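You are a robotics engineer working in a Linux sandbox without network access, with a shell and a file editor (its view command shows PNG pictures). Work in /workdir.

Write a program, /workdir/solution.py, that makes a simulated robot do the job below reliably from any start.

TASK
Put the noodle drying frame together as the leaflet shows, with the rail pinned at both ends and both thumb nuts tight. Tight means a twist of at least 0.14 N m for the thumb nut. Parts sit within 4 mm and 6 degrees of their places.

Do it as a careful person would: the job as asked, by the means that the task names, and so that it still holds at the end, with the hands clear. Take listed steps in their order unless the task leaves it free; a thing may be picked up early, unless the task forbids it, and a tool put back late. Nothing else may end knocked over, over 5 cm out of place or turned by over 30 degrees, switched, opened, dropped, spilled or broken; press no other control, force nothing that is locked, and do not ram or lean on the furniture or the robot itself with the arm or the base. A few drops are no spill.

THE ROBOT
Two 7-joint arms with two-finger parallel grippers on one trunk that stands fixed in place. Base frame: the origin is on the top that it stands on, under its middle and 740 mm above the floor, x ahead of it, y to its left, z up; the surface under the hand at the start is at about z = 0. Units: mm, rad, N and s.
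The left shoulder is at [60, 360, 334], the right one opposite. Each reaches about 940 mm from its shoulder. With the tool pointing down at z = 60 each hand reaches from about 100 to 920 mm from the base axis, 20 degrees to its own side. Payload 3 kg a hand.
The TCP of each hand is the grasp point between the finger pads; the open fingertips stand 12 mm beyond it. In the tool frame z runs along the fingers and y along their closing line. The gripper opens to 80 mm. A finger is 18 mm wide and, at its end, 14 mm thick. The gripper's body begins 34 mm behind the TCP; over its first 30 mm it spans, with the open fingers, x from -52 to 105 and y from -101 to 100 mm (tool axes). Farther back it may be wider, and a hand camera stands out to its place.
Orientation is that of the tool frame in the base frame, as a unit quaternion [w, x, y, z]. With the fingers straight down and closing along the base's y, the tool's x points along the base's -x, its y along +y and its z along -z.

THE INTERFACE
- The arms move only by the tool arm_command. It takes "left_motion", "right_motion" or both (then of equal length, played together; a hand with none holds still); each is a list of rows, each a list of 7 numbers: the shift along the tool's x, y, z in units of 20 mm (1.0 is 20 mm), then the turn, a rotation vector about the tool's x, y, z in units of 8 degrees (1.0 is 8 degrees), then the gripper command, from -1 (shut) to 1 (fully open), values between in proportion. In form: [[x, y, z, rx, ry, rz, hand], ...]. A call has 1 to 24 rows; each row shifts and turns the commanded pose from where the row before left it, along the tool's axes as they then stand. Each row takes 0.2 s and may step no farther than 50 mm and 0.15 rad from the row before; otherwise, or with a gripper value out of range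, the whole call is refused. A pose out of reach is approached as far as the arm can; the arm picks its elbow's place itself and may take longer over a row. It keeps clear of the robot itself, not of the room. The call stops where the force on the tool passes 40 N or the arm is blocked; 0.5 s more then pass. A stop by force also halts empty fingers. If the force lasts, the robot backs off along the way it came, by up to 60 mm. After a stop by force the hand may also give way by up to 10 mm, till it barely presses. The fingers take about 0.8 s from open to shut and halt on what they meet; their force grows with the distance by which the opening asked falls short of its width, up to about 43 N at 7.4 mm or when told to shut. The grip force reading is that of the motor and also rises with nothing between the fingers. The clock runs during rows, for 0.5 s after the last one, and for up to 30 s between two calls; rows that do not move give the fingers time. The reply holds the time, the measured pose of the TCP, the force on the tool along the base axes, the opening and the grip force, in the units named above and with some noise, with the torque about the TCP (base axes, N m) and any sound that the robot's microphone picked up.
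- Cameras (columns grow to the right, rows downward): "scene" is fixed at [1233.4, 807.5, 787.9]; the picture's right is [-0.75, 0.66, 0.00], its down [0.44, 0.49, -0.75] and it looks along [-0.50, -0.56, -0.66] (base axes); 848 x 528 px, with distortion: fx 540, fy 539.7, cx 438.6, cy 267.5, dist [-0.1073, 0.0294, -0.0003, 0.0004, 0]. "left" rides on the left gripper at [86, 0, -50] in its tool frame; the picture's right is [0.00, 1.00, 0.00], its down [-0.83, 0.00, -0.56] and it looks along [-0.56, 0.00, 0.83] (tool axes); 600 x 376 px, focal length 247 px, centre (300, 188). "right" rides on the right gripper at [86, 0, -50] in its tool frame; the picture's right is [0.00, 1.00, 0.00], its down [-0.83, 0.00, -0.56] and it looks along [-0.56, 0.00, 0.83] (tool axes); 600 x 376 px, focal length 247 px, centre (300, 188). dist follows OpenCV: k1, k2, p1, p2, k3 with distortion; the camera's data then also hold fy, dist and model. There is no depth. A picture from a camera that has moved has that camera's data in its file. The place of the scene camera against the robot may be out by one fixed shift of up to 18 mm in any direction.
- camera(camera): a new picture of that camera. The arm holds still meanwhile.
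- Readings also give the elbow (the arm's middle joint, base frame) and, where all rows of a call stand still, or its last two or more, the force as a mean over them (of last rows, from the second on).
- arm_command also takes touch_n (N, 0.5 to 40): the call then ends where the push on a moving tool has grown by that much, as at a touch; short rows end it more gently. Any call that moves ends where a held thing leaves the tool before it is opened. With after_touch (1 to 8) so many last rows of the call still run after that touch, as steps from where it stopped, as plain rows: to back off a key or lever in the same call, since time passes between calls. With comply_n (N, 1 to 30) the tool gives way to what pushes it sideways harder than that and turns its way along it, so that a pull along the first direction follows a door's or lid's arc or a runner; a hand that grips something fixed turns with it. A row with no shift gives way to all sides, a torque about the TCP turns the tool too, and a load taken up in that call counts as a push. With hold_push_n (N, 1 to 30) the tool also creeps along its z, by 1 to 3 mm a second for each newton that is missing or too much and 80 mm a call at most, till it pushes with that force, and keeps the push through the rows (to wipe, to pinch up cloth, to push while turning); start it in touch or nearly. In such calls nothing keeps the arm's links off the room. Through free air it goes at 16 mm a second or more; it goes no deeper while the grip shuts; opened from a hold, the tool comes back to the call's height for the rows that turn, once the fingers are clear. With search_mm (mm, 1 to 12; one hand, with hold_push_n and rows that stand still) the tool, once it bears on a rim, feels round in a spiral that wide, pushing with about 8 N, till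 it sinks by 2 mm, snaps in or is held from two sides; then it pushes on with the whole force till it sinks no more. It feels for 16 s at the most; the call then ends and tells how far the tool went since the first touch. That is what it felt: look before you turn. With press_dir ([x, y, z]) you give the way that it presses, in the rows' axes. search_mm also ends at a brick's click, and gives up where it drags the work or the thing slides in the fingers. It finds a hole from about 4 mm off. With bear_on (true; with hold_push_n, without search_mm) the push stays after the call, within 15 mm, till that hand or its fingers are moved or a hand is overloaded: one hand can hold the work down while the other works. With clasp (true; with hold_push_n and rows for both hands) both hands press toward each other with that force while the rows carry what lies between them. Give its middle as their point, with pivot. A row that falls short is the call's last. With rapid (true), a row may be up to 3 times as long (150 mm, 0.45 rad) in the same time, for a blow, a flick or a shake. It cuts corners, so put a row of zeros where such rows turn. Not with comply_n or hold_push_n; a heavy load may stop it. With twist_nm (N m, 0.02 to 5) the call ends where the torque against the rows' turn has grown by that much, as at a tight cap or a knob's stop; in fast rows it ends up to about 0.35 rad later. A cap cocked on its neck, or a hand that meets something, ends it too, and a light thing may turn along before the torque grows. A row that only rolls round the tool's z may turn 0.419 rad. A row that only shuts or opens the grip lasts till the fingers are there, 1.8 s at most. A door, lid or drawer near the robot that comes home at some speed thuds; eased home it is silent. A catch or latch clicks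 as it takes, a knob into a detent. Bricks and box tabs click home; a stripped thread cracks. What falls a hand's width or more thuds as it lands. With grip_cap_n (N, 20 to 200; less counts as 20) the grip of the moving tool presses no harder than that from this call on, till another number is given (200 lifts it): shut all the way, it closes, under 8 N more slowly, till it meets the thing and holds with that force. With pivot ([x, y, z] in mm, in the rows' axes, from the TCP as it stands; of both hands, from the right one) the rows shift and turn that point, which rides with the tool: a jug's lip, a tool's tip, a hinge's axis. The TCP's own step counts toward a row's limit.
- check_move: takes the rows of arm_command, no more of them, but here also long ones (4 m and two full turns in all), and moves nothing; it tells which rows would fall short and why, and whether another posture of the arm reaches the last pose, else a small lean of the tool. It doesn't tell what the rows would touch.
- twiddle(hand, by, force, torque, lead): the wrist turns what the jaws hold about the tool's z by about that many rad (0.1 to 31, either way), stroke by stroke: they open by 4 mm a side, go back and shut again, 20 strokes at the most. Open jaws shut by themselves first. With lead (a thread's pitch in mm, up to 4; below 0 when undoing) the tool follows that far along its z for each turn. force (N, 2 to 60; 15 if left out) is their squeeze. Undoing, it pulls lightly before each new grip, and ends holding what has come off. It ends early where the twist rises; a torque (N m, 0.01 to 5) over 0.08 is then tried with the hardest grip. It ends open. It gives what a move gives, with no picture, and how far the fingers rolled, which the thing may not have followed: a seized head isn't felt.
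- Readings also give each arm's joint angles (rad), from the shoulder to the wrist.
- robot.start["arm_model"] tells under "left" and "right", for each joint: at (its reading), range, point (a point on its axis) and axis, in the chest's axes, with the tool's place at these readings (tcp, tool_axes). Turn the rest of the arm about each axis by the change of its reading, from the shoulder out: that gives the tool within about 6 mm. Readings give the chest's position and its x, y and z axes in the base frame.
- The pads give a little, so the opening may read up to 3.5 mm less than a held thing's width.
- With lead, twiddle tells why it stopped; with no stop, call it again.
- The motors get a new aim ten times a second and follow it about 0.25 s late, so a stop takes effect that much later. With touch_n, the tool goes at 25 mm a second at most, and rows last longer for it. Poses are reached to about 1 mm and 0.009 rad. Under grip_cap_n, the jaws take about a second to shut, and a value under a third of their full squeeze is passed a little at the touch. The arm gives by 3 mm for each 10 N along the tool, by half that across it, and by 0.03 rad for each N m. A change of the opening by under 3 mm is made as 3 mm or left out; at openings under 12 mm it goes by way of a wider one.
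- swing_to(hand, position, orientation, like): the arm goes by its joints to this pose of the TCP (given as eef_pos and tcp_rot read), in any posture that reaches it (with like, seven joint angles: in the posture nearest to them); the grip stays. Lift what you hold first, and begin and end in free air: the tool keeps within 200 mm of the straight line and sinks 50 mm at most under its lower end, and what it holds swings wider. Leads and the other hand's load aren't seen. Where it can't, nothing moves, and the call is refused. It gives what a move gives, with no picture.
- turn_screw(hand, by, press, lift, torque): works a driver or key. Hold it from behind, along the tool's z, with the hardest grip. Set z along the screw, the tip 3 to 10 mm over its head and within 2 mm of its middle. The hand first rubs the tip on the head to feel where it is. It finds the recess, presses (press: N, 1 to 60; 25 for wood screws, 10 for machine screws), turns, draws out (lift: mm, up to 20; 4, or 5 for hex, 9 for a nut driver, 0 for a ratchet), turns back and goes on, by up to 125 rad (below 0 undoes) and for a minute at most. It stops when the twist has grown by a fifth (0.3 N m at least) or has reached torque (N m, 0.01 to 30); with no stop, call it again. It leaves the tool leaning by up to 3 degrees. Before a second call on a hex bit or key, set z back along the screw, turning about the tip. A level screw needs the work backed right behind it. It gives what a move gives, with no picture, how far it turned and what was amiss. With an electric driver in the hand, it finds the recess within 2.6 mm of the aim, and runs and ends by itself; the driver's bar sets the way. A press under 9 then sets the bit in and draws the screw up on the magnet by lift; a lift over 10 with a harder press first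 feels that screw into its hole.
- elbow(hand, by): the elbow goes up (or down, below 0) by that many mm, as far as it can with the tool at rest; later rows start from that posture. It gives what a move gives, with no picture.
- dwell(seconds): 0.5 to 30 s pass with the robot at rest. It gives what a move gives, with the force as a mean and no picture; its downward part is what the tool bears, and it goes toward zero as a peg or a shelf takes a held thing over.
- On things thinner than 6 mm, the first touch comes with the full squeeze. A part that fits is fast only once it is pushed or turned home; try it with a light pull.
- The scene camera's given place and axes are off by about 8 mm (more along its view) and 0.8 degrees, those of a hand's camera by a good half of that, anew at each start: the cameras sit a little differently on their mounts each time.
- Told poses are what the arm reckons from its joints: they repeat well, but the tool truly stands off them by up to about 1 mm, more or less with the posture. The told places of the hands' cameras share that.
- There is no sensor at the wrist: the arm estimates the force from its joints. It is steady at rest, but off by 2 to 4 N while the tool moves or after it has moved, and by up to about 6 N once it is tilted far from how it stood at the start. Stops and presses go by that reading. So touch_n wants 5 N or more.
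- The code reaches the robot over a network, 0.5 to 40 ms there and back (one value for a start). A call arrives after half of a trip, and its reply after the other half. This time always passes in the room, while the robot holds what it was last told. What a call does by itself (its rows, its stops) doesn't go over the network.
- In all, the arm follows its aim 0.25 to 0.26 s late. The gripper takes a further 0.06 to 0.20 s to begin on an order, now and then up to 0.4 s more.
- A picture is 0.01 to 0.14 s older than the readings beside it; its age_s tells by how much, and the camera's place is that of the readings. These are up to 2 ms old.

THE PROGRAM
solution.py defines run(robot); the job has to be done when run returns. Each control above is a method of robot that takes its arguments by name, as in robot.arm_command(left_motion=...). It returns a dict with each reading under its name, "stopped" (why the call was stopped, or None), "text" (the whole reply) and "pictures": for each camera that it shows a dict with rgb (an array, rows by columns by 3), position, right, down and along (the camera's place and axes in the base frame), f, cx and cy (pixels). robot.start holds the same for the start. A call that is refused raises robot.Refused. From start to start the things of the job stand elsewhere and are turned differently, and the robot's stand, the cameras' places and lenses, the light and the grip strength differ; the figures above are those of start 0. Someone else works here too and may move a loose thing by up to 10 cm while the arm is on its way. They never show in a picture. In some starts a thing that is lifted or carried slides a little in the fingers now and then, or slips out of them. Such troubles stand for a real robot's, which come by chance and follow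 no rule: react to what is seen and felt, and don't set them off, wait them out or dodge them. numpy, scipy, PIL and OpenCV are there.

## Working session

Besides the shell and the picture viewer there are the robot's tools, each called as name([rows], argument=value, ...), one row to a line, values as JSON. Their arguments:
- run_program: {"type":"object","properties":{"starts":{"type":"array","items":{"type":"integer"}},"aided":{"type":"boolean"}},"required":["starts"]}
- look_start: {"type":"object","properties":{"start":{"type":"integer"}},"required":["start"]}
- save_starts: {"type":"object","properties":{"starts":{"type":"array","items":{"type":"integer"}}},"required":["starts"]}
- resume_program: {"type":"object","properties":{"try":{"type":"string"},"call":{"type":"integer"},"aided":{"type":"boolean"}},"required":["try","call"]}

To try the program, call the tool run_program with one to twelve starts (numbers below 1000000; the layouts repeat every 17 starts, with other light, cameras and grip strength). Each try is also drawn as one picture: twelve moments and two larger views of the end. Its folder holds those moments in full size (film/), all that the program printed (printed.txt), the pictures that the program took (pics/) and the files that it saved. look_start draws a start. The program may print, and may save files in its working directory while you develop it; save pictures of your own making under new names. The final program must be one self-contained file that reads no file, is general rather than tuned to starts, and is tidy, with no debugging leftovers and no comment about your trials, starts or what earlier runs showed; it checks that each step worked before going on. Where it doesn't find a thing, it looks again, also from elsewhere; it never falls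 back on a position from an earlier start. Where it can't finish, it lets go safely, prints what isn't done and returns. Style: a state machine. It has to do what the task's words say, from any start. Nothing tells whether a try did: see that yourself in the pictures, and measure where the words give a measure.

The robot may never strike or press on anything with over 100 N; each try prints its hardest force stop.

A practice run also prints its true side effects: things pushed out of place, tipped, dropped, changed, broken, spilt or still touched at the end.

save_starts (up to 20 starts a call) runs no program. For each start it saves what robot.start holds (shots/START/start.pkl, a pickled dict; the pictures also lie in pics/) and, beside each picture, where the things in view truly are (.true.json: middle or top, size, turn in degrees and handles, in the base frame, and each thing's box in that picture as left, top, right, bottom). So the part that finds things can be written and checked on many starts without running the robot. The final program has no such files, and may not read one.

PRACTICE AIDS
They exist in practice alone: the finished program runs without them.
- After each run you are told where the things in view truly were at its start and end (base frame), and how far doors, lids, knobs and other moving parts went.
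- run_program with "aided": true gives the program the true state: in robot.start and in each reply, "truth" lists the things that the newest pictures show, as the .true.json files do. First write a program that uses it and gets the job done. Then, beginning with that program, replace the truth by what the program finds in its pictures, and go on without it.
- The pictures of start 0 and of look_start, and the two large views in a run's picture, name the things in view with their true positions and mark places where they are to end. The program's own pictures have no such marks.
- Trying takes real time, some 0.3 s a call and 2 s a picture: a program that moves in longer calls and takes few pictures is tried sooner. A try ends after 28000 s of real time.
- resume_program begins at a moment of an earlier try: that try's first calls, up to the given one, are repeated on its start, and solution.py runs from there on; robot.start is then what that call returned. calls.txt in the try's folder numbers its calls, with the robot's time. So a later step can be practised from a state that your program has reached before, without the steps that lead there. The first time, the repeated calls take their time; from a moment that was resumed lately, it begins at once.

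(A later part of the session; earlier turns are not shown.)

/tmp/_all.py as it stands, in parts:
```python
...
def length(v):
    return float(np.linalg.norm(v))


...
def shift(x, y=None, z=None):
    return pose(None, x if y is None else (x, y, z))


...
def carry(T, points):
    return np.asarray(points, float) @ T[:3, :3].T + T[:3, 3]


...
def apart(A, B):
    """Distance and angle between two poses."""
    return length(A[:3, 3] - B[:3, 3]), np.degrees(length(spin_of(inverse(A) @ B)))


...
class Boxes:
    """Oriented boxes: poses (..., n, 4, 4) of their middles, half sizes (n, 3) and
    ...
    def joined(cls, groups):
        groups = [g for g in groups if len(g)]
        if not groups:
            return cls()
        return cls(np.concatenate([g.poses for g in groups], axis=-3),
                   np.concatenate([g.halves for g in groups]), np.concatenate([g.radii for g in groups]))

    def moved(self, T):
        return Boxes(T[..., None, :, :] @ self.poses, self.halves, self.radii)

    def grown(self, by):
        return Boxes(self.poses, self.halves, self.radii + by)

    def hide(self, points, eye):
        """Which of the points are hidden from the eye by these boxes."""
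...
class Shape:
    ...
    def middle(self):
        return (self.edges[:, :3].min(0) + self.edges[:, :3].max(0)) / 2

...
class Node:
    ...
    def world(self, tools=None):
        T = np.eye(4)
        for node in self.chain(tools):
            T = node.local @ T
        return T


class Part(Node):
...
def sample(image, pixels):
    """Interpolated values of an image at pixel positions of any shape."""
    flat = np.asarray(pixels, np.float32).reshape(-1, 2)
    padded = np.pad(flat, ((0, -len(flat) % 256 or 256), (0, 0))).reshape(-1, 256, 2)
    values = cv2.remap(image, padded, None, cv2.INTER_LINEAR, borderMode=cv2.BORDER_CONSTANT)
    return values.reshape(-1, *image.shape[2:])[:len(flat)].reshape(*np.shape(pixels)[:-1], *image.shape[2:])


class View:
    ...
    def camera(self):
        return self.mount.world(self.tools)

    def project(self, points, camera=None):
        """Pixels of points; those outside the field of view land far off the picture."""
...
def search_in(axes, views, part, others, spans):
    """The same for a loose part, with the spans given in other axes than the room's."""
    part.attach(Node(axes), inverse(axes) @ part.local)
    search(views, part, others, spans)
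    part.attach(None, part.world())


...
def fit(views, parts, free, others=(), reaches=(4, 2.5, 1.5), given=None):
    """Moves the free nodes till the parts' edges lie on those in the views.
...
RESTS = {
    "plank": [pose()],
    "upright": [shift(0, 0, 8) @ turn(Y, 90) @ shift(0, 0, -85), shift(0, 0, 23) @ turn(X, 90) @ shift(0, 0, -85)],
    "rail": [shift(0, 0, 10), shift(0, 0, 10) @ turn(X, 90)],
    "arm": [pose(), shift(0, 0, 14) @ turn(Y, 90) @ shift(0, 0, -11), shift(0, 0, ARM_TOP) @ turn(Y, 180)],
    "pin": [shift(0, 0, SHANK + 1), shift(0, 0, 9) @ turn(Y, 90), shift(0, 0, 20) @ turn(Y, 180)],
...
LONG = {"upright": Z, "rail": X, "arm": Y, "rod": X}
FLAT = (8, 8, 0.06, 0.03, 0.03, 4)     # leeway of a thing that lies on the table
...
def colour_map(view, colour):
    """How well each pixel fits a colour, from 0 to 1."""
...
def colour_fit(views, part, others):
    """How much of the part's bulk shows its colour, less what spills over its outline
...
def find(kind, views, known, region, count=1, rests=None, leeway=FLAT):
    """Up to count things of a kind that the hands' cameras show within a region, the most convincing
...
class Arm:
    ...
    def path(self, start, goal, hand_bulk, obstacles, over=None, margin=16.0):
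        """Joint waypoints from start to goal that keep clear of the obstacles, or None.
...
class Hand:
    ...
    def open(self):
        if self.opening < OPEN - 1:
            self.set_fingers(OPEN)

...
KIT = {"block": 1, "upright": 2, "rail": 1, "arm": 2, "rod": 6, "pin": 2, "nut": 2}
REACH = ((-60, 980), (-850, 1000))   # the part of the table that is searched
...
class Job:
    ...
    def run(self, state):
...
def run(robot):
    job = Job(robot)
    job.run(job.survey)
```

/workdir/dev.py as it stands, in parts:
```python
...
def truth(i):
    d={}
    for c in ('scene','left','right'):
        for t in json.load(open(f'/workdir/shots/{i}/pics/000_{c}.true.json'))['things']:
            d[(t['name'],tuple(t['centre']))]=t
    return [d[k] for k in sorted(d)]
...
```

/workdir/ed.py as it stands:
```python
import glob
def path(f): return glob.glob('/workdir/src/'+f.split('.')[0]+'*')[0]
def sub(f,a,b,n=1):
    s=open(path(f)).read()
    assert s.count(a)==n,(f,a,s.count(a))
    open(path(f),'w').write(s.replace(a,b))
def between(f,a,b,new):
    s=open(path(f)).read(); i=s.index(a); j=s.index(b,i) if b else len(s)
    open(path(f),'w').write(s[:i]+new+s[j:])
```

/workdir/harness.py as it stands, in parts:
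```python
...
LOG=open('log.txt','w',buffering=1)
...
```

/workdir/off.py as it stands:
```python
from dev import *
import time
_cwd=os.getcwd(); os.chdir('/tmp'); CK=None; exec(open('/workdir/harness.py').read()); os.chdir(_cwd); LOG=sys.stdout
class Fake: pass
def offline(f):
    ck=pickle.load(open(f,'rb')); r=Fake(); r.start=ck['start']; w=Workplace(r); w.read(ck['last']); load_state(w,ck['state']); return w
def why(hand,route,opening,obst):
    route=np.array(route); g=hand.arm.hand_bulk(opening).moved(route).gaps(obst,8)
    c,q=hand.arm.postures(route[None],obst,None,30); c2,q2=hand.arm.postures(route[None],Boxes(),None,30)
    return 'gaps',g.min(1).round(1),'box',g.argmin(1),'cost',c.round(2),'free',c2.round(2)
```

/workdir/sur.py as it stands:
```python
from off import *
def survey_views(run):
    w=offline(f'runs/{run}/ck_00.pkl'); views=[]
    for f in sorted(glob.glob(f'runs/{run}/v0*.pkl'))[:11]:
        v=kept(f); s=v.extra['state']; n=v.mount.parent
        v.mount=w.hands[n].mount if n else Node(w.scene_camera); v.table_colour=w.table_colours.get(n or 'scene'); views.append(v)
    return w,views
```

```bash
cd /workdir && cat src/i_*
```

```text
# ----------------------------------------------------------------------------
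# Putting parts into the frame
# ----------------------------------------------------------------------------

# Leeway of the plank on the table and of each part in its place; only views of the whole frame move a rod along
PLAY = {
    "plank": (1.5, 1.5, 0.7, 0.05, 0.05, 0.4),
    "upright": (0.4, 0.4, 0.4, 1, 1, 1),
    "rail": (1.5, 0.8, 0.5, 1, 0.3, 0.3),
    "pin": (0.5, 0.5, 0.5, 1, 1, 0.1),
    "arm": (0.4, 0.4, 0.4, 1, 1, 1.2),
    "nut": (0.3, 0.3, 1, 0.5, 0.5, 0.1),
    "rod": (0.01, 1.5, 1, 0.1, 0.4, 0.5),
}

# How far the parts that have more leeway than a fit takes up may have shifted between two looks
SLACK = {"plank": (24, 24, 0, 0, 0, 6), "upright": (0, 0, 0, 1.5, 2, 0), "rail": (5, 0, 0, 0, 0, 0),
         "arm": (0, 0, 0, 0, 0, 6)}

# Heights over the seat at which the part is looked at (hover), starts to go in (depth) and
# stops (end); peek: how far it is held aside at first to show its place; corner: the corner
# that goes in first, leaning by lean degrees, dip deep and aside by lead, before it is slid
# home and set straight
ENTRIES = {
    "upright": handling(hover=41, depth=TENON, end=0, peek=5, corner=(8, 15, -TENON), lean=11, dip=1.7, lead=-1.3),
    "arm": handling(hover=50, depth=20, end=0, peek=45, corner=(8.5, 10.5, 0), lean=11, dip=1.8, lead=1.3),
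    "pin": handling(hover=42, depth=30, end=0, peek=20, corner=None),
    "nut": handling(hover=27, depth=15, end=6, peek=0, corner=None),
    "rod": handling(hover=34, depth=10, end=0, peek=0, corner=None),
}
PIN_IN_HAND = (0.7, 0.3, 0.7, 0.25, 1.5, 0.25)                  # both pivot easily between the pads
RAIL_IN_HAND = (0.7, 0.2, 0.7, 0.1, 1.5, 0.1)
NUDGES = ((0, 0), (0, 0), (0, -1), (0, 1), (1, 0), (-1, 0))     # aims of one try after another
ARM_PLAY = 2.8           # how far an arm turns on its tenon, either way
PITCH = 1.0              # of the studs' thread
TIGHT = 0.22             # N m, the twist that the nuts are tightened with
ASTRAY = 2.4             # how far from its place a part is set right
AWKWARD = 3.5            # cost of a plan that is worth avoiding
OUT_OF_REACH = 30.0      # and what it counts to have no plan at all
RAIL_SHORT = 22.0        # how far short of its place the rail's first stroke ends


class Slot:
    """A place in the frame: on which other place's part it sits, and where."""

    def __init__(self, kind, host, offset):
        self.kind, self.host, self.offset, self.part = kind, host, offset, None
        self.settled = False        # the part needs no more sliding or turning
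        self.corrections = 0

    def seat(self):
        return self.host.part.world() @ self.offset

    def goal(self):
        """Where the part is to be taken: a pin takes the rail along to the middle,
        and an arm that is on its upright turns that square."""
        if self.kind == "arm" and self.part:
            return self.host.seat() @ self.offset
        return self.seat() @ shift(-self.host.error()[0] if self.kind == "pin" else 0, 0, 0)

    def fill(self, part, offset=pose()):
        self.part = part
        part.attach(self.host.part, self.offset @ offset)

    def error(self):
        """How far the part stands from its place; a rod's height, which pictures overstate, counts by half."""
        return (inverse(self.offset) @ self.part.local)[:3, 3] * (1, 1, 0.5 if self.kind == "rod" else 1)


def frame_slots(plank):
    """The places in the leaflet's order."""
    base = SimpleNamespace(part=plank)
    uprights = [Slot("upright", base, shift(side * POST_X, 0, PLANK_TOP)) for side in both(1)]
    rail = Slot("rail", base, shift(0, 0, PLANK_TOP + WINDOW))
    height = PLANK_TOP + SHOULDER + NOTCH_FLOOR + ROD_RADIUS
    return (uprights + [rail] + [Slot("pin", rail, shift(side * PIN_X, 0, 8)) for side in both(1)]
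            + [Slot("arm", host, shift(0, 0, SHOULDER)) for host in uprights]
            + [Slot("nut", host, shift(0, 0, SHOULDER + ARM_TOP)) for host in uprights]
            + [Slot("rod", base, shift(0, y, height)) for y in NOTCHES])


def with_riders(place, part):
    return [part] + [other for other in place.parts if other.rides_on(part)]


def measure_frame(place, views, hand=None, wider=None):
    """Fits the frame as far as it is built, and what the hand holds, to the views."""
    plank, frame = place.plank, with_riders(place, place.plank)
    for part in frame:
        if part.kind in ("rail", "rod"):
            part.anchor = part.anchor @ shift((inverse(part.anchor) @ part.local)[0, 3], 0, 0)
    free = {part: PLAY[part.kind] for part in frame}
    if hand and hand.load:
        free[hand.load] = IN_HAND
    free.update(wider or {})
    parts = list(free)
    free.update(onlookers(views, hand))
    plank.local = levelled(plank.local)

    def poses():
        return {node: (node.local, node.anchor) for node in free}

    def restore(saved):
        for node in free:
            node.local, node.anchor = saved[node]

    before = poses()
    result = fit(views, parts, free, place.parts)
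    for part in (part for part in frame if part.kind in SLACK):
        group, fitted, enough = with_riders(place, part), poses(), 0.95 if part.kind == "rail" else 0.82
        if result.under(enough, part) or result.under(enough, *group):
            search(views, part, place.parts, SLACK[part.kind])
            if np.allclose(part.local, fitted[part][0]):
                continue
            if part.kind == "rail":
                part.anchor = part.local
            second = fit(views, parts, free, place.parts)
            if second.amount(*parts) > result.amount(*parts) + 1 + 0.04 * result.expected(*group):
                print('SHIFTED',part.kind,six(fitted[part][0]),six(part.local),round(result.amount(*parts)),round(second.amount(*parts)),file=LOG)
                result = second
            else:
                restore(fitted)
    if result.under(0.5, *frame):
        print('LOST FRAME',shares(result),file=LOG)
        restore(before)
        raise Trouble("the frame is not where it was")
    return result


def entry_paths(kind):
    """The ways in, as poses of the part relative to its seat: from where it is looked
    at, over the rim, and on till it sits."""
    e, paths = ENTRIES[kind], []
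    for sx, sy in itertools.product(both(1), both(1)) if e.corner else ((1, 1), (-1, 1)):
        start = [shift(-sx * e.peek, 0, e.hover), shift(0, 0, e.hover)]
        if not e.corner:
            paths.append(start + [shift(0, 0, e.depth + rise) for rise in (3, -4, -7)] + [shift(0, 0, e.end)])
            continue

        def leaning(share, aside, height):
            lean = pose(spin(np.radians(e.lean * share) * np.array([-sy, sx, 0])))
            return shift(sx * aside, sy * aside, e.depth + height) @ about(np.multiply(e.corner, (sx, sy, 1)), lean)

        home = -np.sign(e.lead)
        paths.append(start + [leaning(1, e.lead, 4), leaning(1, e.lead, -e.dip), leaning(1, home * 1.3, -e.dip),
                              leaning(0.5, home * 1.3, -e.dip - 1), leaning(0, home * 1.2, -e.dip - 3),
                              leaning(0, home, -e.dip - 7), shift(sx * home * 0.7, sy * home * 0.7, 0)])
    return paths


def paths_to(slot):
    if slot.kind == "rail":
        stroke = np.linspace(-RAIL_END - POST_X - 45, -RAIL_SHORT, 8)
        return [[slot.seat() @ S @ shift(x, 0, 0) for x in stroke] for S in END_FOR_END]
    return [[slot.goal() @ T for T in path] for path in entry_paths(slot.kind)]


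def foresee(place, kind):
    """The workplace as it will be when a kind of part is due, and that kind's slots."""
    future, slots = copy.copy(place), frame_slots(place.plank)
    earlier = list(itertools.takewhile(lambda slot: slot.kind != kind, slots))
    for slot in earlier:
        slot.fill(Part(slot.kind, pose()))
    future.parts = [p for p in place.parts if all(p.kind != s.kind for s in earlier)] + [s.part for s in earlier]
    return future, [slot for slot in slots if slot.kind == kind]


def pairings(place, slots):
    """Shares loose parts out among slots: (part, slot, plan), without a plan where it is out of reach."""
    parts = place.loose(slots[0].kind)
    plans = [[plan_pick(place, part, paths_to(slot)) for slot in slots] for part in parts]
    costs = np.reshape([[plan.cost if plan else OUT_OF_REACH for plan in row] for row in plans], (-1, len(slots)))
    return [(parts[i], slots[j], plans[i][j]) for i, j in zip(*linear_sum_assignment(costs))]


def plan_clearing(place, parts):
    """A way to move aside another part that lies close to these, else to push them apart."""
    wanted = Boxes.joined([part.shape.hull.moved(part.local) for part in parts])
    gaps = {part: part.shape.hull.moved(part.local).gaps(wanted, 60).min()
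            for part in place.loose() if part not in parts and part.kind != "block"}
    close = sorted((part for part in gaps if gaps[part] < 60), key=gaps.get)
    return plan_move(place, close) or plan_shove(place, parts, close)


def plan_fetching(place):
    """A way to move out, before the frame is in the way, a part that would be hard to reach."""
    for kind in ("nut", "pin", "arm", "rail"):
        future, slots = foresee(place, kind)
        for part, slot, direct in pairings(future, slots):
            cost = direct.cost if direct else np.inf
            hemmed_in = kind == "nut" and part.shape.hull.moved(part.local).gaps(place.site(), 130).min() < 130
            if part in place.moved or (cost < AWKWARD and not hemmed_in):
                continue
            print('FETCH',kind,cost,hemmed_in,file=LOG)
            plan = plan_relay(place, part, paths_to(slot), future, max(cost - 1, AWKWARD - 1))
            if not plan and not direct and not can_be_gripped(future, part):
                plan = plan_move(place, [part]) or plan_clearing(place, [part])
            if plan:
                return plan
    return None


def plan_filling(place, slots):
    """The best way to fill one of the slots. Of two parts, the first is to leave a way for the second."""
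    future, parts, ways = copy.copy(place), place.loose(slots[0].kind), []
    for part, slot in itertools.product(parts, slots):
        plan = plan_pick(place, part, paths_to(slot))
        if plan and len(parts) == len(slots) == 2:
            placed = Part(part.kind, pose())
            placed.attach(slot.host.part, slot.offset)
            future.parts = [placed if p is part else p for p in place.parts]
            second = pairings(future, [other for other in slots if other is not slot])[0][2]
            plan.cost += second.cost if second else OUT_OF_REACH
        ways += [(plan, slot)] if plan else []
    return min(ways, key=lambda way: way[0].cost, default=None)


def plan_step(place, slots):
    """The way to fill one of the slots, else to make that possible."""
    kind = slots[0].kind
    for first in range(0, len(slots), 2):
        way = plan_filling(place, slots[first:first + 2])
        if way:
            return way
    for slot, part in itertools.product(slots[:2], place.loose(kind)):
        plan = plan_relay(place, part, paths_to(slot))
        if plan:
            return plan, None
    plan = plan_move(place, place.loose(kind)) or plan_clearing(place, place.loose(kind))
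    if not plan:
        place.felt = Boxes()
        raise Trouble(f"no {kind} can be taken to its place")
    return plan, None


def lower_into(place, hand, slot):
    """Brings the held part to its slot and sets it in from above. The other hand watches
    a pin, whose head hides its tip from the hand's own camera, and any second try."""
    part, entry = hand.load, ENTRIES[slot.kind]
    path = entry_paths(slot.kind)[bring(place, hand, paths_to(slot))]
    planned, foot = part.local, part.shape.edges[:, 2].min()

    def tools(poses, aside=pose()):
        return [slot.goal() @ T @ aside @ inverse(part.local) for T in poses]

    def height():
        return (inverse(slot.seat()) @ hand.pose @ part.local)[2, 3]

    for attempt, nudge in enumerate(NUDGES):
        if (attempt or slot.kind == "pin") and place.other(hand).parked:
            spots = np.array([carry(slot.goal() @ T, foot * Z) for T in (path[0], path[2])])
            place.watch(hand, spots, tools(path) + [tools(path)[-1] @ shift(0, 0, -RETREAT)], hand.pose[:3, 1])
        views = place.close_views()
        if not check_grip(place, hand, views) or apart(planned, part.local)[1] > 12:
            raise Trouble(f"the {part.kind} does not sit in the fingers as it should")
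        result = measure_frame(place, views, hand, {part: PIN_IN_HAND} if slot.kind == "pin" else None)
        if result.under(0.4, *with_riders(place, slot.host.part)):
            raise Trouble(f"the place of the {part.kind} is not where it should be")
        off_centre = (inverse(slot.goal()) @ slot.seat())[0, 3]
        aside = shift(*nudge, 0) @ about(10 * Z, pose(spin(-off_centre / (SHANK + 10) * Y)))
        print('  aim inhand',six(part.local),'host',six(slot.host.part.local),file=LOG)
        if hand.glide(*tools(path[1:3], aside), step=10, rest=1):
            hand.glide(tools(path)[0], step=10)
            raise Trouble(f"the {part.kind} does not get to its place")
        print('  over',(inverse(slot.seat()) @ hand.pose @ part.local)[:3,3].round(1),hand.force,file=LOG)
        stopped = hand.glide(*tools(path[3:-2], aside), *tools(path[-2:-1]), step=1.6, touch_n=12)
        print('entered',slot.kind,bool(stopped),(inverse(slot.seat()) @ hand.pose @ part.local)[:3,3].round(1),hand.force,file=LOG)
        if not stopped and height() < path[-2][2, 3] + 1.5:
            hand.glide(shift(0, 0, -0.8) @ tools(path)[-1], step=4, touch_n=10)
            print('home',(inverse(slot.seat()) @ hand.pose @ part.local)[:3,3].round(1),hand.force,file=LOG)
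            if height() < entry.end + 2.5:
                return
        hand.glide(shift(0, 0, entry.hover - height()) @ hand.aim, tools(path)[0], step=8)
        hand.aim = hand.pose        # a stop under load leaves the commanded pose unknown
    raise Trouble(f"the {slot.kind} does not go in")


def leave_in(place, hand, slot, part, height=0.0):
    """Lets go of a part that is in its slot, so high over the seat, and checks that it sits there."""
    if slot.kind == "pin":
        slot.host.fill(slot.host.part)
    slot.fill(part, shift(0, 0, height))
    slot.settled = slot.kind != "nut"
    let_go(hand, 5 if slot.kind == "rod" else 10)
    hand.open()
    views = place.close_views() + [place.picture("scene")]
    result = measure_frame(place, views, hand, {part: np.add(PLAY[part.kind], (0, 0, 2, 0, 0, 0))})
    print('seated',part.kind,six(inverse(slot.offset)@part.local),'host',six(slot.host.part.local),file=LOG)
    if result.under(0.5, part) or length(slot.error() - height * Z) > 4.5:
        raise Trouble(f"the {part.kind} does not sit in its place")


def reach_for(place, slot):
    """Takes a hand to over a part that is in the frame, from where it can take it to its goal."""
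    part, plans = slot.part, []
    for plan in pick_options(place, part, HANDLING[slot.kind].seated):
        end = slot.goal() @ plan.grip
        route = [part.world() @ plan.grip, end, end @ shift(0, 0, -RETREAT)]
        plan.cost += best_route(plan.hand.arm, [route], plan.width + 5, place.obstacles([part]), plan.joints)[0]
        plans += [plan] if np.isfinite(plan.cost) else []
    if not plans:
        raise NoRoom(f"no hand can get at the {slot.kind} in the frame")
    plan = min(plans, key=lambda plan: plan.cost)
    approach(place, plan)
    if measure_frame(place, [place.picture(plan.hand.name), place.picture("scene")], plan.hand).under(0.5, part):
        raise Trouble(f"the {slot.kind} is not where it was")
    print('REACH',slot.kind,plan.hand.name,round(plan.cost,2),slot.error(),six(plan.grip),file=LOG)
    return plan


def set_right(place, slot):
    """Takes hold of a part that is in the frame and moves it to its place. A rod is lifted for that,
    or it would drag the arms round; an arm is turned through its play, which squares its upright."""
    plan, part = reach_for(place, slot), slot.part
    print('  yaws before',[(t[0][-3:],t[1][1],t[2]['yaw']) for t in truths(place.robot,'plank','upright','arm','nut')],file=LOG)
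    take_hold(place, plan)
    grip, way = inverse(part.world()) @ plan.hand.aim, []
    if slot.kind == "rod":
        way = [shift(0, 0, ENTRIES["rod"].depth) @ T for T in (part.world(), slot.goal())]
    elif slot.kind == "arm":
        way = [slot.goal() @ turn(Z, angle) for angle in (ARM_PLAY, ARM_PLAY, -ARM_PLAY, -ARM_PLAY)]
        slot.host.fill(slot.host.part)
    plan.hand.glide(*[T @ grip for T in way + [slot.goal()]], step=4, touch_n=20, rest=1)
    leave_in(place, plan.hand, slot, part)
    print('  yaws after',[(t[0][-3:],t[1][1],t[2]['yaw']) for t in truths(place.robot,'plank','upright','arm','nut')],file=LOG)


def tighten(place, slot):
    """Turns a nut that is on its stud down till the twist has twice risen to what is asked."""
    plan, nut, stops = reach_for(place, slot), slot.part, 0
    hand = plan.hand
    descend(place, plan)
    for _ in range(10):
        reply = hand.call("twiddle", hand=hand.name, by=4 * np.pi, lead=PITCH, torque=TIGHT)
        hand.aim, hand.opening = hand.pose, hand.gap
        if hand.gap < plan.width - 5:
            raise Trouble("the fingers have lost the nut")
        rolled = reply.get("fingers rolled", 0.0)
        slot.fill(nut, shift(0, 0, max(0, slot.error()[2] - PITCH * rolled / (2 * np.pi))))
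        measure_frame(place, [place.picture("scene"), place.picture(hand.name)], hand)
        print('  screwed',rolled,slot.error(),[t[1] for t in truths(place.robot,'nut')],file=LOG)
        stops = stops + 1 if "twist" in (reply["stopped"] or "") and (not stops or rolled < 1) else 0
        if stops >= 2 and slot.error()[2] < 3:
            slot.settled = True
            hand.glide(shift(0, 0, RETREAT) @ hand.aim, step=12)
            return
        upright = aligned(hand.aim[:3, 2], -Z) @ hand.aim
        hand.glide(pose(upright[:3, :3], (nut.world() @ plan.grip)[:3, 3]), step=3, rest=1)
    raise Trouble("the nut does not get tight")


def thread_rail(place, hand, slot):
    """Slides the held rail through both windows while the other hand watches."""
    part, watcher = hand.load, place.other(hand)
    way = END_FOR_END[bring(place, hand, paths_to(slot))]

    def watch_from_far_end():
        line = slot.seat() @ way
        place.unseen = part.shape.hull.moved(line)
        place.aim_camera(watcher, line[:3, 3], [slanted(heading(-line[:3, 0]) + aside, slant)
                                                for aside in (-55, -35, 35, 55) for slant in (75, 60)], 300)
        place.unseen = Boxes()

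    def view_across(face):
        """A picture of the tip from where the watcher sees across the rail and across its last line of sight."""
        line = slot.seat() @ way
        points = carry(line, [(face - 6, y, z) for y in both(10) for z in both(10)])
        sight = points.mean(0) - (watcher.pose @ watcher.mount.local)[:3, 3]
        place.watch(hand, points, [shift(x * line[:3, 0]) @ hand.aim for x in (-30, 0, 30)],
                    unit(np.cross(line[:3, 0], sight)), (15, 40, 65), 250)
        print('  across',(inverse(line)[:3,:3]@unit(sight)).round(2),(inverse(line)[:3,:3]@unit(points.mean(0)-(watcher.pose@watcher.mount.local)[:3,3])).round(2),file=LOG)
        return place.picture(watcher.name)

    def window(face):
        """Where the middle of a window stands across the rail's place."""
        middles = [carry(inverse(slot.seat() @ way) @ p.world(), WINDOW * Z)
                   for p in place.built() if p.kind == "upright"]
        return min(middles, key=lambda middle: abs(middle[0] - face))[1:]

    def rail_at(tool, x=None):
        """The point of the rail's axis that is so far along its place, else its tip."""
        rail = inverse(slot.seat() @ way) @ tool @ part.local
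        return carry(rail, (RAIL_END if x is None else x - rail[0, 3]) * X)

    def look(face=None):
        views = place.close_views() + [place.picture("scene")] + ([view_across(face)] if face else [])
        check_grip(place, hand, views)
        measure_frame(place, views, hand, {part: RAIL_IN_HAND})
        print('  look tip',rail_at(hand.pose),'lag',(rail_at(hand.pose)-rail_at(hand.aim))[1:],'w1',rail_at(hand.pose,-POST_X)[1:],'win',window(rail_at(hand.pose)[0]),'inhand',six(part.local),'plank',six(place.plank.local),file=LOG)

    def move_tip(*tip):
        """Once the rail is well through the first window, it is steered about that."""
        bearing = np.r_[-POST_X, np.clip(rail_at(hand.pose, -POST_X)[1:] / 2, -1, 1)]
        rail = shift(tip) @ aligned(X, tip - bearing if tip[0] > 0 else X) @ shift(-RAIL_END, 0, 0)
        return hand.glide(slot.seat() @ way @ rail @ inverse(part.local), step=8, rest=1)

    def slides_to(*tip):
        """Moves the tip on; tells whether it got there, or took the frame along."""
        stopped = move_tip(*tip)
        look()
        return not stopped and rail_at(hand.pose)[0] > tip[0] - 4

    def lined_up(face, nudge, from_two_sides):
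        """Brings the tip up to a window till it arrives in front of it; tells where it is to be aimed."""
        aim = window(face) + nudge
        for _ in range(4):
            move_tip(face - 20, *aim)
            move_tip(face - 6, *aim)
            look(face if from_two_sides else None)
            miss = rail_at(hand.pose)[1:] - window(face) - nudge
            aim = rail_at(hand.aim)[1:] - miss
            if length(miss) < 0.9:
                break
        return aim

    def passes(face, end):
        for attempt, nudge in enumerate(NUDGES):
            aim = lined_up(face, 1.5 * np.array(nudge), attempt > 0)
            if slides_to(face + 11, *aim) and slides_to(end, *aim):
                if attempt and face < 0:
                    watch_from_far_end()
                return True
        return False

    watch_from_far_end()
    try:
        look()
        if not (passes(-POST_X - 8, -100) and all(slides_to(x, 0, 0) or slides_to(x + 5, 0, 0) for x in (-50, 0, 50))
                and passes(POST_X - 8, RAIL_END - RAIL_SHORT)):
            raise Trouble("the rail does not go through the windows")
    except Trouble:
        move_tip(-POST_X - 45, 0, 0)
        raise
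    slot.fill(part, way @ shift(-RAIL_SHORT, 0, 0) @ way)
    slot.settled = False
    let_go(hand, 14)


# ----------------------------------------------------------------------------
# Checking the frame
# ----------------------------------------------------------------------------

def look_at_frame(place):
    """Pictures of the frame from over both of its ends and from the scene camera."""
    frame, views = place.plank.local, []
    for side in both(1):
        outward = side * frame[:3, 0]
        directions = [slanted(heading(-outward) + aside, slant) for aside in (-40, 0, 40) for slant in (25, 40)]
        for hand in sorted(place.hands.values(), key=lambda h: (h.parked, -h.side * outward[1])):
            with contextlib.suppress(NoRoom):
                place.park(place.other(hand))
                views.append(place.view_of(hand, carry(frame, (side * 40, 0, 170)), directions, 300))
                break
    return views + [place.picture("scene")]


def locate_frame(place, views):
    """Finds the plank, with all that is on it, also where it has been moved."""
    plank, before, frame = place.plank, place.plank.local, with_riders(place, place.plank)

    def share():
        return fit(views, frame, {plank: FLAT}, place.parts).share(*frame)

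    trials = [(share(), plank.local)]
    if trials[0][0] < 0.7:
        others = [part for part in place.parts if part not in frame]
        seen = [T for view in views for _, T in guesses(view, plank.shape, pose(), around(before, 150), others, 2)]
        for T in [before] + seen:
            plank.local = T if T[:3, 0] @ before[:3, 0] > 0 else T @ turn(Z, 180)
            search(views, plank, place.parts, (30, 30, 0, 0, 0, 5))
            trials.append((share(), plank.local))
        print('LOCATE',six(before),[(round(t[0],2),six(t[1])[[0,1,5]].tolist()) for t in trials],file=LOG)
    score, plank.local = max(trials, key=lambda trial: trial[0])
    if score < 0.5:
        plank.local = before
        raise Trouble("the plank is not in view")


def inspect_frame(place, slots):
    """Measures the frame afresh. Empties the slots that have lost their parts, and fills
    those in which a missing part turns out to be."""
    height = max(corners(p.shape.hull.moved(p.world()))[..., 2].max() for p in with_riders(place, place.plank))
    room = Boxes.spanning((both(210), both(160), (0, height))).moved(place.plank.local)
    place.unseen = Boxes.joined([slab(50), room])
    views = look_at_frame(place)
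    place.unseen = Boxes()
    locate_frame(place, views)
    for slot in slots:
        if slot.part and slot.kind in ("rod", "rail"):
            search(views, slot.part, place.parts, (45, 0, 0, 0, 0, 0))
    result = measure_frame(place, views, wider={p: (2, *PLAY["rod"][1:]) for p in place.built() if p.kind == "rod"})
    place.check_loose(views)
    print('  skew',[round(six(inverse(place.plank.local)@s.part.world())[5],2) for s in slots if s.part and s.kind in ('upright','arm')],file=LOG)
    for slot in reversed(slots):
        if slot.part and len(with_riders(place, slot.part)) == 1:
            colour, shown = colour_fit(views, slot.part, place.parts)
            print('  inspect',slot.kind,six(inverse(slot.offset)@slot.part.local),round(result.share(slot.part),2),round(result.amount(slot.part)),np.round([colour,shown],2),file=LOG)
            if shown > 0.3 and (colour < 0.25 or result.under(0.25 / colour, slot.part)):
                place.forget(slot.part)
                slot.part = None
    for slot in slots:
        if not slot.part and slot.host.part and place.missing(slot.kind):
            part = Part(slot.kind, slot.offset, slot.host.part)
            along, up = 45 * (slot.kind in ("rod", "rail")), 7 * (slot.kind == "nut")
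            search(views, part, place.parts, (along, 0, up, 0, 0, 0))
            if merit(views, part, place.parts, PLAY[slot.kind]) > 0.75:
                print('FOUND IN SLOT',slot.kind,file=LOG)
                slot.fill(part, inverse(slot.offset) @ part.local)
                slot.settled = slot.kind != "nut"
                place.parts.append(part)
```

```bash
cd /workdir && cat > e_.py <<'EOF'
from ed import *
between('d_','def slid_along','def askew','''def colour_along(views, part, others, span):
    """By how much a long part has to be slid along to cover most of its colour and least of the table's."""
    axis, steps = LONG[part.kind], np.arange(-span, span + 1)
    reach = span + int(np.ptp(part.shape.edges[:, :3] @ axis) / 2)
    line = carry(part.local, part.shape.middle() + np.outer(np.arange(-reach, reach + 1), axis))
    shown = np.zeros(len(line))
    for view in views:
        screens = Boxes.joined([view.bulk] + [o.shape.solid.grown(1).moved(o.world(view.tools)) for o in others])
        own, table = (sample(colour_map(view, colour), view.project(line)) for colour in (part.shape.colour, "table"))
        shown += (own - table) * ~screens.hide(line, view.camera[:3, 3])
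    return steps[np.argmax(np.convolve(shown, np.ones(len(line) - 2 * span), "valid") - 0.05 * np.abs(steps))]


def slid_along(views, part, others, span):
    """Slides a long part that lies loose to where the views show its ends, and tells whether that was far."""
    if part.kind not in LONG:
        return False
    axis, others = LONG[part.kind], [other for other in others if other is not part]
    trials = []
    for step, reach in ((0, span), (colour_along(views, part, others, span), 5)):
        slid = Part(part.kind, part.local @ shift(step * axis))
        search_in(part.local, views, slid, others, np.r_[reach * axis, 0, 0, 0])
        trials += [(colour_fit(views, slid, others)[0], slid.local)] if apart(slid.local, part.local)[0] > 7 else []
    score, best = max(trials, key=lambda trial: trial[0], default=(0, None))
    print('  along',part.kind,[(round(t[0],3),round(apart(t[1], part.local)[0])) for t in trials],trials and round(colour_fit(views, part, others)[0],3),file=LOG)
    if not trials or score < colour_fit(views, part, others)[0] + 0.02:
        return False
    part.local = best
    return True


''')
EOF
python3 e_.py && time python3 t_.py
```

```text
runs/041_start101 v098l arm moved [ -0. -12.   0.]
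    runs/041_start101 v160r rod shift 12 False 12.2
    runs/041_start101 v166r rod shift -15 False 14.8
    runs/041_start101 v172r rod shift 73 False 72.6
    runs/041_start101 v184r rod shift -57 True 8.9
    runs/041_start102 v055r rail shift -66 False 65.7
    runs/041_start102 v206r rod shift 23 True 22.8
    runs/041_start102 v218r rod shift 38 True 17.2
runs/041_start103 v099l arm moved [  0. -16.  -0.]
    runs/041_start103 v183r rod shift -85 False 84.7
    runs/041_start106 v035r rail shift 22 False 21.5
    runs/041_start106 v184r rod shift -52 False 51.8
    runs/041_start106 v190r rod shift 31 True 10.3
    runs/041_start106 v202r rod shift 34 False 34.1
    runs/043_start114 v172r rod shift -18 False 17.5
runs/043_start115 v097l arm moved [  0. -16.   0.]
    runs/043_start117 v177r rod shift -48 True 8.7
    runs/043_start118 v158l rod shift 38 False 38.2
    runs/043_start119 v174r rod shift 28 False 28.1
    runs/043_start119 v198r rod shift -13 False 12.5
runs/043_start120 v035l upright moved [ 0. -0. -7.]
runs/043_start120 v118l arm moved [  0. -30.  -0.]
    runs/043_start120 v199r rod shift -17 False 17.2
    runs/043_start120 v205r rod shift 19 True 9.3
    runs/043_start121 v139l rod shift -84 True 8.1
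    runs/043_start121 v157r rod shift -38 True 9.4
    runs/043_start121 v163r rod shift 71 False 71.0
    runs/043_start123 v040r upright shift 77 True 8.2
    runs/043_start123 v048r upright shift 52 True 8.7
    runs/043_start123 v137r upright shift 77 True 8.5
    runs/043_start125 v173r rod shift 52 False 51.5
upright 40 [0.75 4.44 7.43 8.7 ]
rail 23 [ 0.77  2.05  3.36 65.72]
arm 38 [0.52 1.13 1.39 3.43]
rod 96 [ 1.55  8.67 17.39 84.75]
real	1m13.123s
user	1m10.627s
sys	0m2.052s
```

```bash
cd /workdir && cat dev.py | head -90; cat harness.py | head -80
```

```text
import glob,os,pickle,json,sys
LOG=sys.stdout
_src=''.join(open(f).read()+'\n\n' for f in sorted(glob.glob('/workdir/src/*.py')))
open('/tmp/_all.py','w').write(_src)
exec(compile(_src,'/tmp/_all.py','exec'))
np.set_printoptions(precision=2,suppress=True,linewidth=170)
def pk(f): return pickle.load(open(f,'rb'))['pic']
def load(i): return pickle.load(open(f'/workdir/shots/{i}/start.pkl','rb'))
def truth(i):
    d={}
    for c in ('scene','left','right'):
        for t in json.load(open(f'/workdir/shots/{i}/pics/000_{c}.true.json'))['things']:
            d[(t['name'],tuple(t['centre']))]=t
    return [d[k] for k in sorted(d)]
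def draw(view,parts,sc=2,crop=None):
    im=cv2.resize(view.rgb,None,fx=sc,fy=sc,interpolation=cv2.INTER_CUBIC)
    for p in parts:
        m=view.match(p,parts,1.5)
        px=view.project(carry(p.world(view.tools),m.points))
        for q,e in zip(px,m.errors):
            cv2.circle(im,tuple(int(round(x)) for x in (q+.5)*sc-.5),1,(0,255,0) if abs(e)<.5 else (255,255,0) if abs(e)<1 else (255,0,255),-1)
    if crop: im=im[crop[1]*sc:crop[3]*sc,crop[0]*sc:crop[2]*sc]
    return im
def save(ims,out='/workdir/v/a.png',cols=2):
    h=max(i.shape[0] for i in ims); w=max(i.shape[1] for i in ims)
    ims=[np.pad(i,((0,h-i.shape[0]+2),(0,w-i.shape[1]+2),(0,0))) for i in ims]
    while len(ims)%cols: ims.append(ims[0]*0)
    cv2.imwrite(out,np.vstack([np.hstack(ims[k:k+cols]) for k in range(0,len(ims),cols)])[...,::-1])
def face(view,T,o,eu,ev,u0,u1,v0,v1,s=10,grid=5):
    us=(np.arange(u0*s,u1*s)+0.)/s; vs=np.arange(v0*s,v1*s)/s
    V,U=np.meshgrid(vs,us,indexing='ij')
    P=carry(T,np.array(o,float)+U[...,None]*np.array(eu,float)+V[...,None]*np.array(ev,float))
    im=cv2.remap(view.rgb,view.project(P).astype('f4'),None,cv2.INTER_CUBIC)
    ov=im.copy(); gu=range(int(np.ceil(u0/grid))*grid,int(u1),grid); gv=range(int(np.ceil(v0/grid))*grid,int(v1),grid)
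    for u in gu: ov[:,int((u-u0)*s)]=(0,255,255)
    for v in gv: ov[int((v-v0)*s)]=(0,255,255)
    im=cv2.addWeighted(im,.7,ov,.3,0)
    for u in gu: cv2.putText(im,str(u),(int((u-u0)*s)+1,10),0,.35,(255,255,255),1)
    for v in gv: cv2.putText(im,str(v),(0,int((v-v0)*s)-1),0,.35,(255,255,255),1)
    return im
def kept(f,mounts=None):
    d=pickle.load(open(f,'rb')); mounts={} if mounts is None else mounts
    m=mounts.setdefault(d['owner'],Node(d['mount'],d['owner']))
    v=View(dict(rgb=d['rgb'],f=d['focal'][0],fy=d['focal'][1],cx=d['centre'][0]+.5,cy=d['centre'][1]+.5,dist=d['dist']),m,{k:Node(T) for k,T in d['tools'].items()},Boxes(*d['bulk']))
    v.name=os.path.basename(f)[:-4]; v.extra=d; return v
def fitin(im,w=540):
    return cv2.resize(im,(w,int(w*im.shape[0]/im.shape[1])),interpolation=cv2.INTER_AREA)
def stateparts(s):
    P=[Part(k,T) for k,T,_,_ in s['parts']]
    for p,(_,_,par,ex) in zip(P,s['parts']): p.parent=P[par] if isinstance(par,int) else par
    return P
def withstate(f):
    v=kept(f); s=v.extra['state']; v.table_colour=s['colours'].get(v.mount.parent or 'scene'); return v,stateparts(s)
import pickle,time as _time
np.set_printoptions(precision=2,suppress=True,linewidth=200)
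LOG=open('log.txt','w',buffering=1)
def log(*a): print(*a,file=LOG)
class Spy:
    def __init__(s,robot): s._r=robot; s.start=robot.start; s.Refused=robot.Refused; s.n=0; s.truth={}; s.time=0; s.last=robot.start; s.note(robot.start)
    def note(s,r):
        if r.get('truth'): s.lasttruth=r['truth']
    def __getattr__(s,k):
        f=getattr(s._r,k)
        def g(**a):
            try: r=f(**a)
            except s.Refused as e:
                log('REFUSED',k,e,np.round(a.get('position',0)),np.round(a.get('like',0),2),s.last.get(a.get('hand','left')+'_joint angles')); raise
            s.n+=1; s.note(r)
            if k=='camera':
                log(f'#{s.n} camera',a['camera']); s.pic=r['pictures'][a['camera']]
            else:
                before,s.last=s.last,r
                h=a.get('hand') or ('left' if 'left_motion' in a else 'right')
                ex={x:(np.round(y,2).tolist() if isinstance(y,(list,float)) else y) for x,y in a.items() if x not in('hand','position','orientation','like','left_motion','right_motion')}
                if k=='arm_command': ex['rows']=len(a[h+'_motion'])
                if k=='swing_to':
                    ex['dq']=round(float(np.abs(np.array(a['like'])-r[h+'_joint angles']).max()),3)
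                    if ex['dq']>0.06: log('  SWING from',before[h+'_joint angles'],'like',np.round(a['like'],2),'to',np.round(a['position']),'got',r[h+'_joint angles'])
                log(f"#{s.n} t={r['time']:.1f} {k[:5]} {h[0]} {r[h+'_eef_pos']} F{r[h+'_ft_force']} gap {r[h+'_finger_gap']}",ex,('STOP '+r['stopped'].split('): ')[-1][:34]) if r['stopped'] else '')
                extra=[l for l in r['text'].split('\n') if l and not l.startswith(('left_','right_','time','chest','truth','stopped','left joints allow','right joints allow','stops so far'))]
                if extra: log('    ',' | '.join(extra)[:400])
            return r
        return g
def keep(view,name,**more):
    d=dict(rgb=view.rgb,focal=view.focal,centre=view.centre,dist=view.distortion,mount=view.mount.local,owner=view.mount.parent,tools={k:n.local for k,n in view.tools.items()},bulk=(view.bulk.poses,view.bulk.halves,view.bulk.radii),**more)
    pickle.dump(d,open(name+'.pkl','wb'))
import base64,zlib
_N=[0]
_oldpic=Workplace.picture
def _pic(self,camera):
    v=_oldpic(self,camera); _N[0]+=1; v.name=f'v{_N[0]:03d}{camera[0]}'; log('   =',v.name); VIEWS.append((v,self)); return v
VIEWS=[]
Workplace.picture=_pic
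def dump_state(w):
    idx={id(p):k for k,p in enumerate(w.parts)}
    return dict(parts=[(p.kind,p.local.copy(),idx.get(id(p.parent),p.parent if isinstance(p.parent,str) else None),{k:v for k,v in vars(p).items() if k not in('kind','local','parent','shape')}) for p in w.parts],
        hands={n:dict(mount=h.mount.local,told=h.told_mount,aim=h.aim,opening=h.opening,parked=h.parked,held=h.held_width,load=idx.get(id(h.load))) for n,h in w.hands.items()},scene=w.scene_camera,colours=w.table_colours,bare=None if w.bare_table is None else np.packbits(w.bare_table),top=w.table_top)
def flush():
    for v,w in VIEWS: keep(v,v.name,state=dump_state(w))
    VIEWS.clear()
_oldcall=Hand.call
def _call(self,control,**a):
    flush(); return _oldcall(self,control,**a)
Hand.call=_call
def checkpoint(w,name,**more):
    r=w.robot; st={k:v for k,v in r.start.items() if k not in('pictures','truth','text')}
    st['pictures']={c:{k:v for k,v in p.items() if k!='rgb'} for c,p in r.start['pictures'].items()}
    pickle.dump(dict(state=dump_state(w),start=st,call=r.n,last={k:v for k,v in r.last.items() if k not in('pictures','truth','text')},**more),open(f'ck_{name}.pkl','wb')); log('CHECKPOINT',name,'call',r.n,'cpu',round(_time.process_time(),1))
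def load_state(w,s):
    w.parts=[Part(k,T) for k,T,_,_ in s['parts']]
    for p,(_,_,par,ex) in zip(w.parts,s['parts']): p.parent=w.parts[par] if isinstance(par,int) else par; vars(p).update(ex)
    for p in w.parts:
        if p.parent is not None and p.anchor is None: p.anchor=p.local if isinstance(p.parent,str) else shift(np.sign(p.local[0,3])*POST_X,0,PLANK_TOP)
    w.plank=next((p for p in w.parts if p.kind=='plank'),None)
    for n,d in s['hands'].items():
        h=w.hands[n]; h.mount.local,h.told_mount,h.aim,h.opening,h.parked=d['mount'],d['told'],d['aim'],d['opening'],d['parked']; h.held_width=d.get('held',0); h.load=None if d['load'] is None else w.parts[d['load']]
    w.scene_camera=s['scene']; w.table_colours=s['colours']; w.unseen=Boxes()
    G=ground(REACH,4)
    if 'top' in s: w.bare_table=np.unpackbits(s['bare'])[:G[...,0].size].reshape(G.shape[:2])>0; w.table_top=s['top']
    else:
        O=ground(((150,980),(-800,900)),4); b=np.unpackbits(s['bare'])[:O[...,0].size].reshape(O.shape[:2]); w.table_top=np.percentile(O[b>0][:,:2],(.7,99.3),axis=0).T
        w.bare_table=cv2.medianBlur(sample(b,(G[...,:2]-(150,-800))/4),3)>0
def resumed(robot):
    ck=pickle.loads(zlib.decompress(base64.b64decode(CK))); robot.start=ck['start']; robot.n=ck['call']; robot.last=ck['last']
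    w=Workplace(robot); w.read(ck['last']); load_state(w,ck['state']); _N[0]=ck['call']; return w,ck
def slots_of(w):
    slots=frame_slots(w.plank)
    for s in slots:
        if s.host.part is not None:
            c=[p for p in w.parts if p.kind==s.kind and isinstance(p.parent,Part) and length(p.world()[:3,3]-s.seat()[:3,3])<(30 if s.kind=='rail' else 14)]
            if c and s.kind=='rail' and c[0].local[0,0]<0 and not any(p.parent is c[0] for p in w.parts): c[0].attach(c[0].parent,c[0].local@turn(Z,180))
            s.part=c[0] if c else None; s.settled=bool(c) and length(s.error())<4
    return slots
```

```bash
cd /workdir && ls shots | tr '\n' ' ' && python3 -c "
from dev import *
for t in truth(0): print(t)
" | cut -c1-200 | head -24; ls runs | tr '\n' ' '; df -h /workdir | tail -1
```

```text
0 1 10 11 12 13 14 15 16 2 3 4 5 6 7 8 9 {'name': 'drying rod', 'centre': [611.0, -346.0, 16.0], 'size': [300.0, 12.0, 12.0], 'yaw': 167.0, 'tilt': 11, 'foot_top_z': [9.0, 23.0], 'box': [202, 0, 214, 191]}
{'name': 'drying rod', 'centre': [620.0, -307.0, 16.0], 'size': [300.0, 12.0, 12.0], 'yaw': 167.0, 'tilt': 11, 'foot_top_z': [9.0, 23.0], 'box': [223, 0, 247, 195]}
{'name': 'drying rod', 'centre': [631.0, -264.0, 16.0], 'size': [300.0, 12.0, 12.0], 'yaw': 167.0, 'tilt': 11, 'foot_top_z': [9.0, 23.0], 'box': [247, 8, 282, 199]}
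{'name': 'drying rod', 'centre': [640.0, -223.0, 16.0], 'size': [300.0, 12.0, 12.0], 'yaw': 167.0, 'tilt': 11, 'foot_top_z': [9.0, 23.0], 'box': [269, 18, 314, 203]}
{'name': 'drying rod', 'centre': [650.0, -182.0, 16.0], 'size': [300.0, 12.0, 12.0], 'yaw': 167.0, 'tilt': 11, 'foot_top_z': [9.0, 23.0], 'box': [290, 26, 346, 207]}
{'name': 'drying rod', 'centre': [659.0, -141.0, 16.0], 'size': [300.0, 12.0, 12.0], 'yaw': 167.0, 'tilt': 11, 'foot_top_z': [9.0, 23.0], 'box': [311, 35, 376, 211]}
{'name': 'frame plank', 'centre': [641.0, 121.0, 14.0], 'size': [300.0, 120.0, 28.0], 'yaw': 84.0, 'tilt': 0, 'foot_top_z': [0.0, 28.0], 'box': [396, 77, 600, 173]}
{'name': 'frame rail', 'centre': [750.0, 127.0, 10.0], 'size': [304.0, 20.0, 20.0], 'yaw': 87.0, 'tilt': 0, 'foot_top_z': [0.0, 20.0], 'box': [393, 173, 561, 195]}
{'name': 'frame upright', 'centre': [710.0, 417.0, 8.0], 'size': [16.0, 46.0, 232.0], 'yaw': 14.0, 'tilt': 90, 'foot_top_z': [0.0, 16.0]}
{'name': 'frame upright', 'centre': [718.0, 329.0, 8.0], 'size': [16.0, 46.0, 232.0], 'yaw': 1.0, 'tilt': 90, 'foot_top_z': [0.0, 16.0], 'box': [545, 137, 600, 220]}
{'name': 'locking pin', 'centre': [787.0, 139.0, 9.0], 'size': [18.0, 18.0, 48.0], 'yaw': -140.0, 'tilt': 90, 'foot_top_z': [-2.0, 19.0], 'box': [461, 192, 489, 207]}
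{'name': 'locking pin', 'centre': [833.0, 271.0, 24.0], 'size': [18.0, 18.0, 48.0], 'yaw': -141.0, 'tilt': 0, 'foot_top_z': [0.0, 48.0], 'box': [524, 214, 548, 233]}
{'name': 'notched arm', 'centre': [657.0, 548.0, 11.0], 'size': [28.0, 216.0, 22.0], 'yaw': 70.0, 'tilt': 0, 'foot_top_z': [0.0, 22.0]}
{'name': 'notched arm', 'centre': [669.0, 643.0, 11.0], 'size': [28.0, 216.0, 22.0], 'yaw': 90.0, 'tilt': 0, 'foot_top_z': [0.0, 22.0]}
{'name': 'thumb nut', 'centre': [838.0, 87.0, 8.0], 'size': [25.0, 25.0, 16.0], 'yaw': 0.0, 'tilt': 0, 'foot_top_z': [0.0, 16.0], 'box': [432, 213, 447, 226]}
{'name': 'thumb nut', 'centre': [870.0, 23.0, 8.0], 'size': [25.0, 25.0, 16.0], 'yaw': 16.0, 'tilt': 0, 'foot_top_z': [0.0, 16.0], 'box': [398, 225, 412, 237]}
002_start1 003_start0 004_start0 005_start0 006_start0 007_start0 007_start15 007_start2 007_start4 007_start5 007_start9 008_start2 009_start2 010_start2 011_start2 012_start2 013_start2 014_start2 015_start2 016_start2 017_start2 018_start2 019_start2 020_start2 021_start2 022_start2 023_start2 024_start0 024_start1 024_start3 024_start4 024_start5 024_start6 025_start0 025_start1 025_start10 025_start2 025_start3 025_start7 025_start8 025_start9 026_start0 026_start11 026_start12 026_start13 026_start14 026_start15 026_start16 026_start4 026_start7 026_start9 027_start0 027_start12 027_start13 027_start18 027_start19 027_start20 027_start22 027_start23 027_start25 027_start27 027_start4 027_start9 028_start9 029_start13 030_start13 031_start13 032_start0 032_start13 032_start24 032_start27 032_start28 032_start31 032_start32 032_start33 032_start35 032_start39 032_start40 032_start43 033_start26 033_start30 033_start34 033_start36 033_start37 033_start38 033_start41 033_start42 033_start44 033_start45 033_start46 033_start47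 034_start30 034_start34 034_start38 034_start48 034_start49 034_start50 034_start52 034_start55 034_start56 034_start57 034_start63 034_start64 035_start63 036_start70 036_start71 036_start72 036_start75 036_start76 036_start77 036_start78 036_start79 036_start80 036_start81 036_start83 036_start84 037_start72 038_start72 039_start85 039_start86 039_start87 039_start88 039_start89 039_start90 039_start91 039_start92 039_start94 039_start96 039_start98 039_start99 040_start87 041_start100 041_start101 041_start102 041_start103 041_start104 041_start105 041_start106 041_start107 041_start108 041_start109 041_start110 041_start112 042_start100 042_start104 042_start110 042_start113 042_start80 042_start84 042_start86 042_start89 043_start114 043_start115 043_start116 043_start117 043_start118 043_start119 043_start120 043_start121 043_start122 043_start123 043_start124 043_start125 /dev/vda        252G   35G   48G  42% /
```

```bash
cd /workdir && cat > t2_.py <<'EOF'
from sur import *
import re,dev
dev.LOG=open('/dev/null','w')
from multiprocessing import Pool
def one(run):
    out=[]
    try: w,views=survey_views(run)
    except Exception as e: return run,str(e)
    wide=views[:5]; parts=[p for p in w.parts if p.kind in('leaflet','plank')]
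    tr=truth(int(run.split('start')[1])%17); t0=time.process_time()
    for kind in KIT:
        parts+=find(kind,wide,parts,REACH,KIT[kind],RESTS[kind][:2 if kind=='pin' else 1])
    things=parts[1:]
    fit(views,things,{**dict.fromkeys(things,FLAT)},parts)
    for kind in KIT:
        if kind=='block': continue
        c=np.array([t['centre'] for t in tr if t['name'].endswith(kind)])
        got=[p for p in parts if p.kind==kind]
        if len(got)!=KIT[kind]: out.append(f'{kind} {len(got)} found')
        for p in got:
            e=np.linalg.norm((c-carry(p.local,p.shape.middle()))[:,:2],axis=1).min() if len(c) else 0
            old=min(length((carry(q.local,q.shape.middle())-c[np.linalg.norm((c-carry(p.local,p.shape.middle()))[:,:2],axis=1).argmin()])[:2]) for q in w.parts if q.kind==kind) if len(c) and any(q.kind==kind for q in w.parts) else 0
            if (e>5 or old>5) and len(c)==KIT[kind]: out.append(f'{kind} {e:.0f} (was {old:.0f})')
    return run,out,round(time.process_time()-t0)
runs=[os.path.basename(r) for r in sorted(glob.glob('runs/043*')+glob.glob('runs/041*'))]
with Pool(2) as p:
    for r in p.imap(one,runs): print(*r,flush=True)
EOF
time OMP_NUM_THREADS=1 python3 t2_.py
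```

```text
041_start100 [] 12
041_start101 [] 11
041_start102 [] 11
041_start103 ['arm 2 (was 15)'] 11
041_start104 ['arm 2 (was 165)'] 11
041_start105 [] 10
041_start106 ['rod 2 (was 9)', 'rod 2 (was 28)'] 12
041_start107 [] 11
041_start108 [] 10
041_start109 [] 11
041_start110 [] 11
041_start112 [] 11
043_start114 [] 12
043_start115 ['arm 2 (was 17)'] 11
043_start116 [] 11
043_start117 [] 11
043_start118 [] 10
043_start119 [] 11
043_start120 ['arm 1 (was 30)'] 10
043_start121 [] 10
043_start122 [] 10
043_start123 ['rod 15 (was 22)'] 10
043_start124 [] 11
043_start125 [] 11
real	2m12.526s
user	4m17.091s
sys	0m3.755s
```

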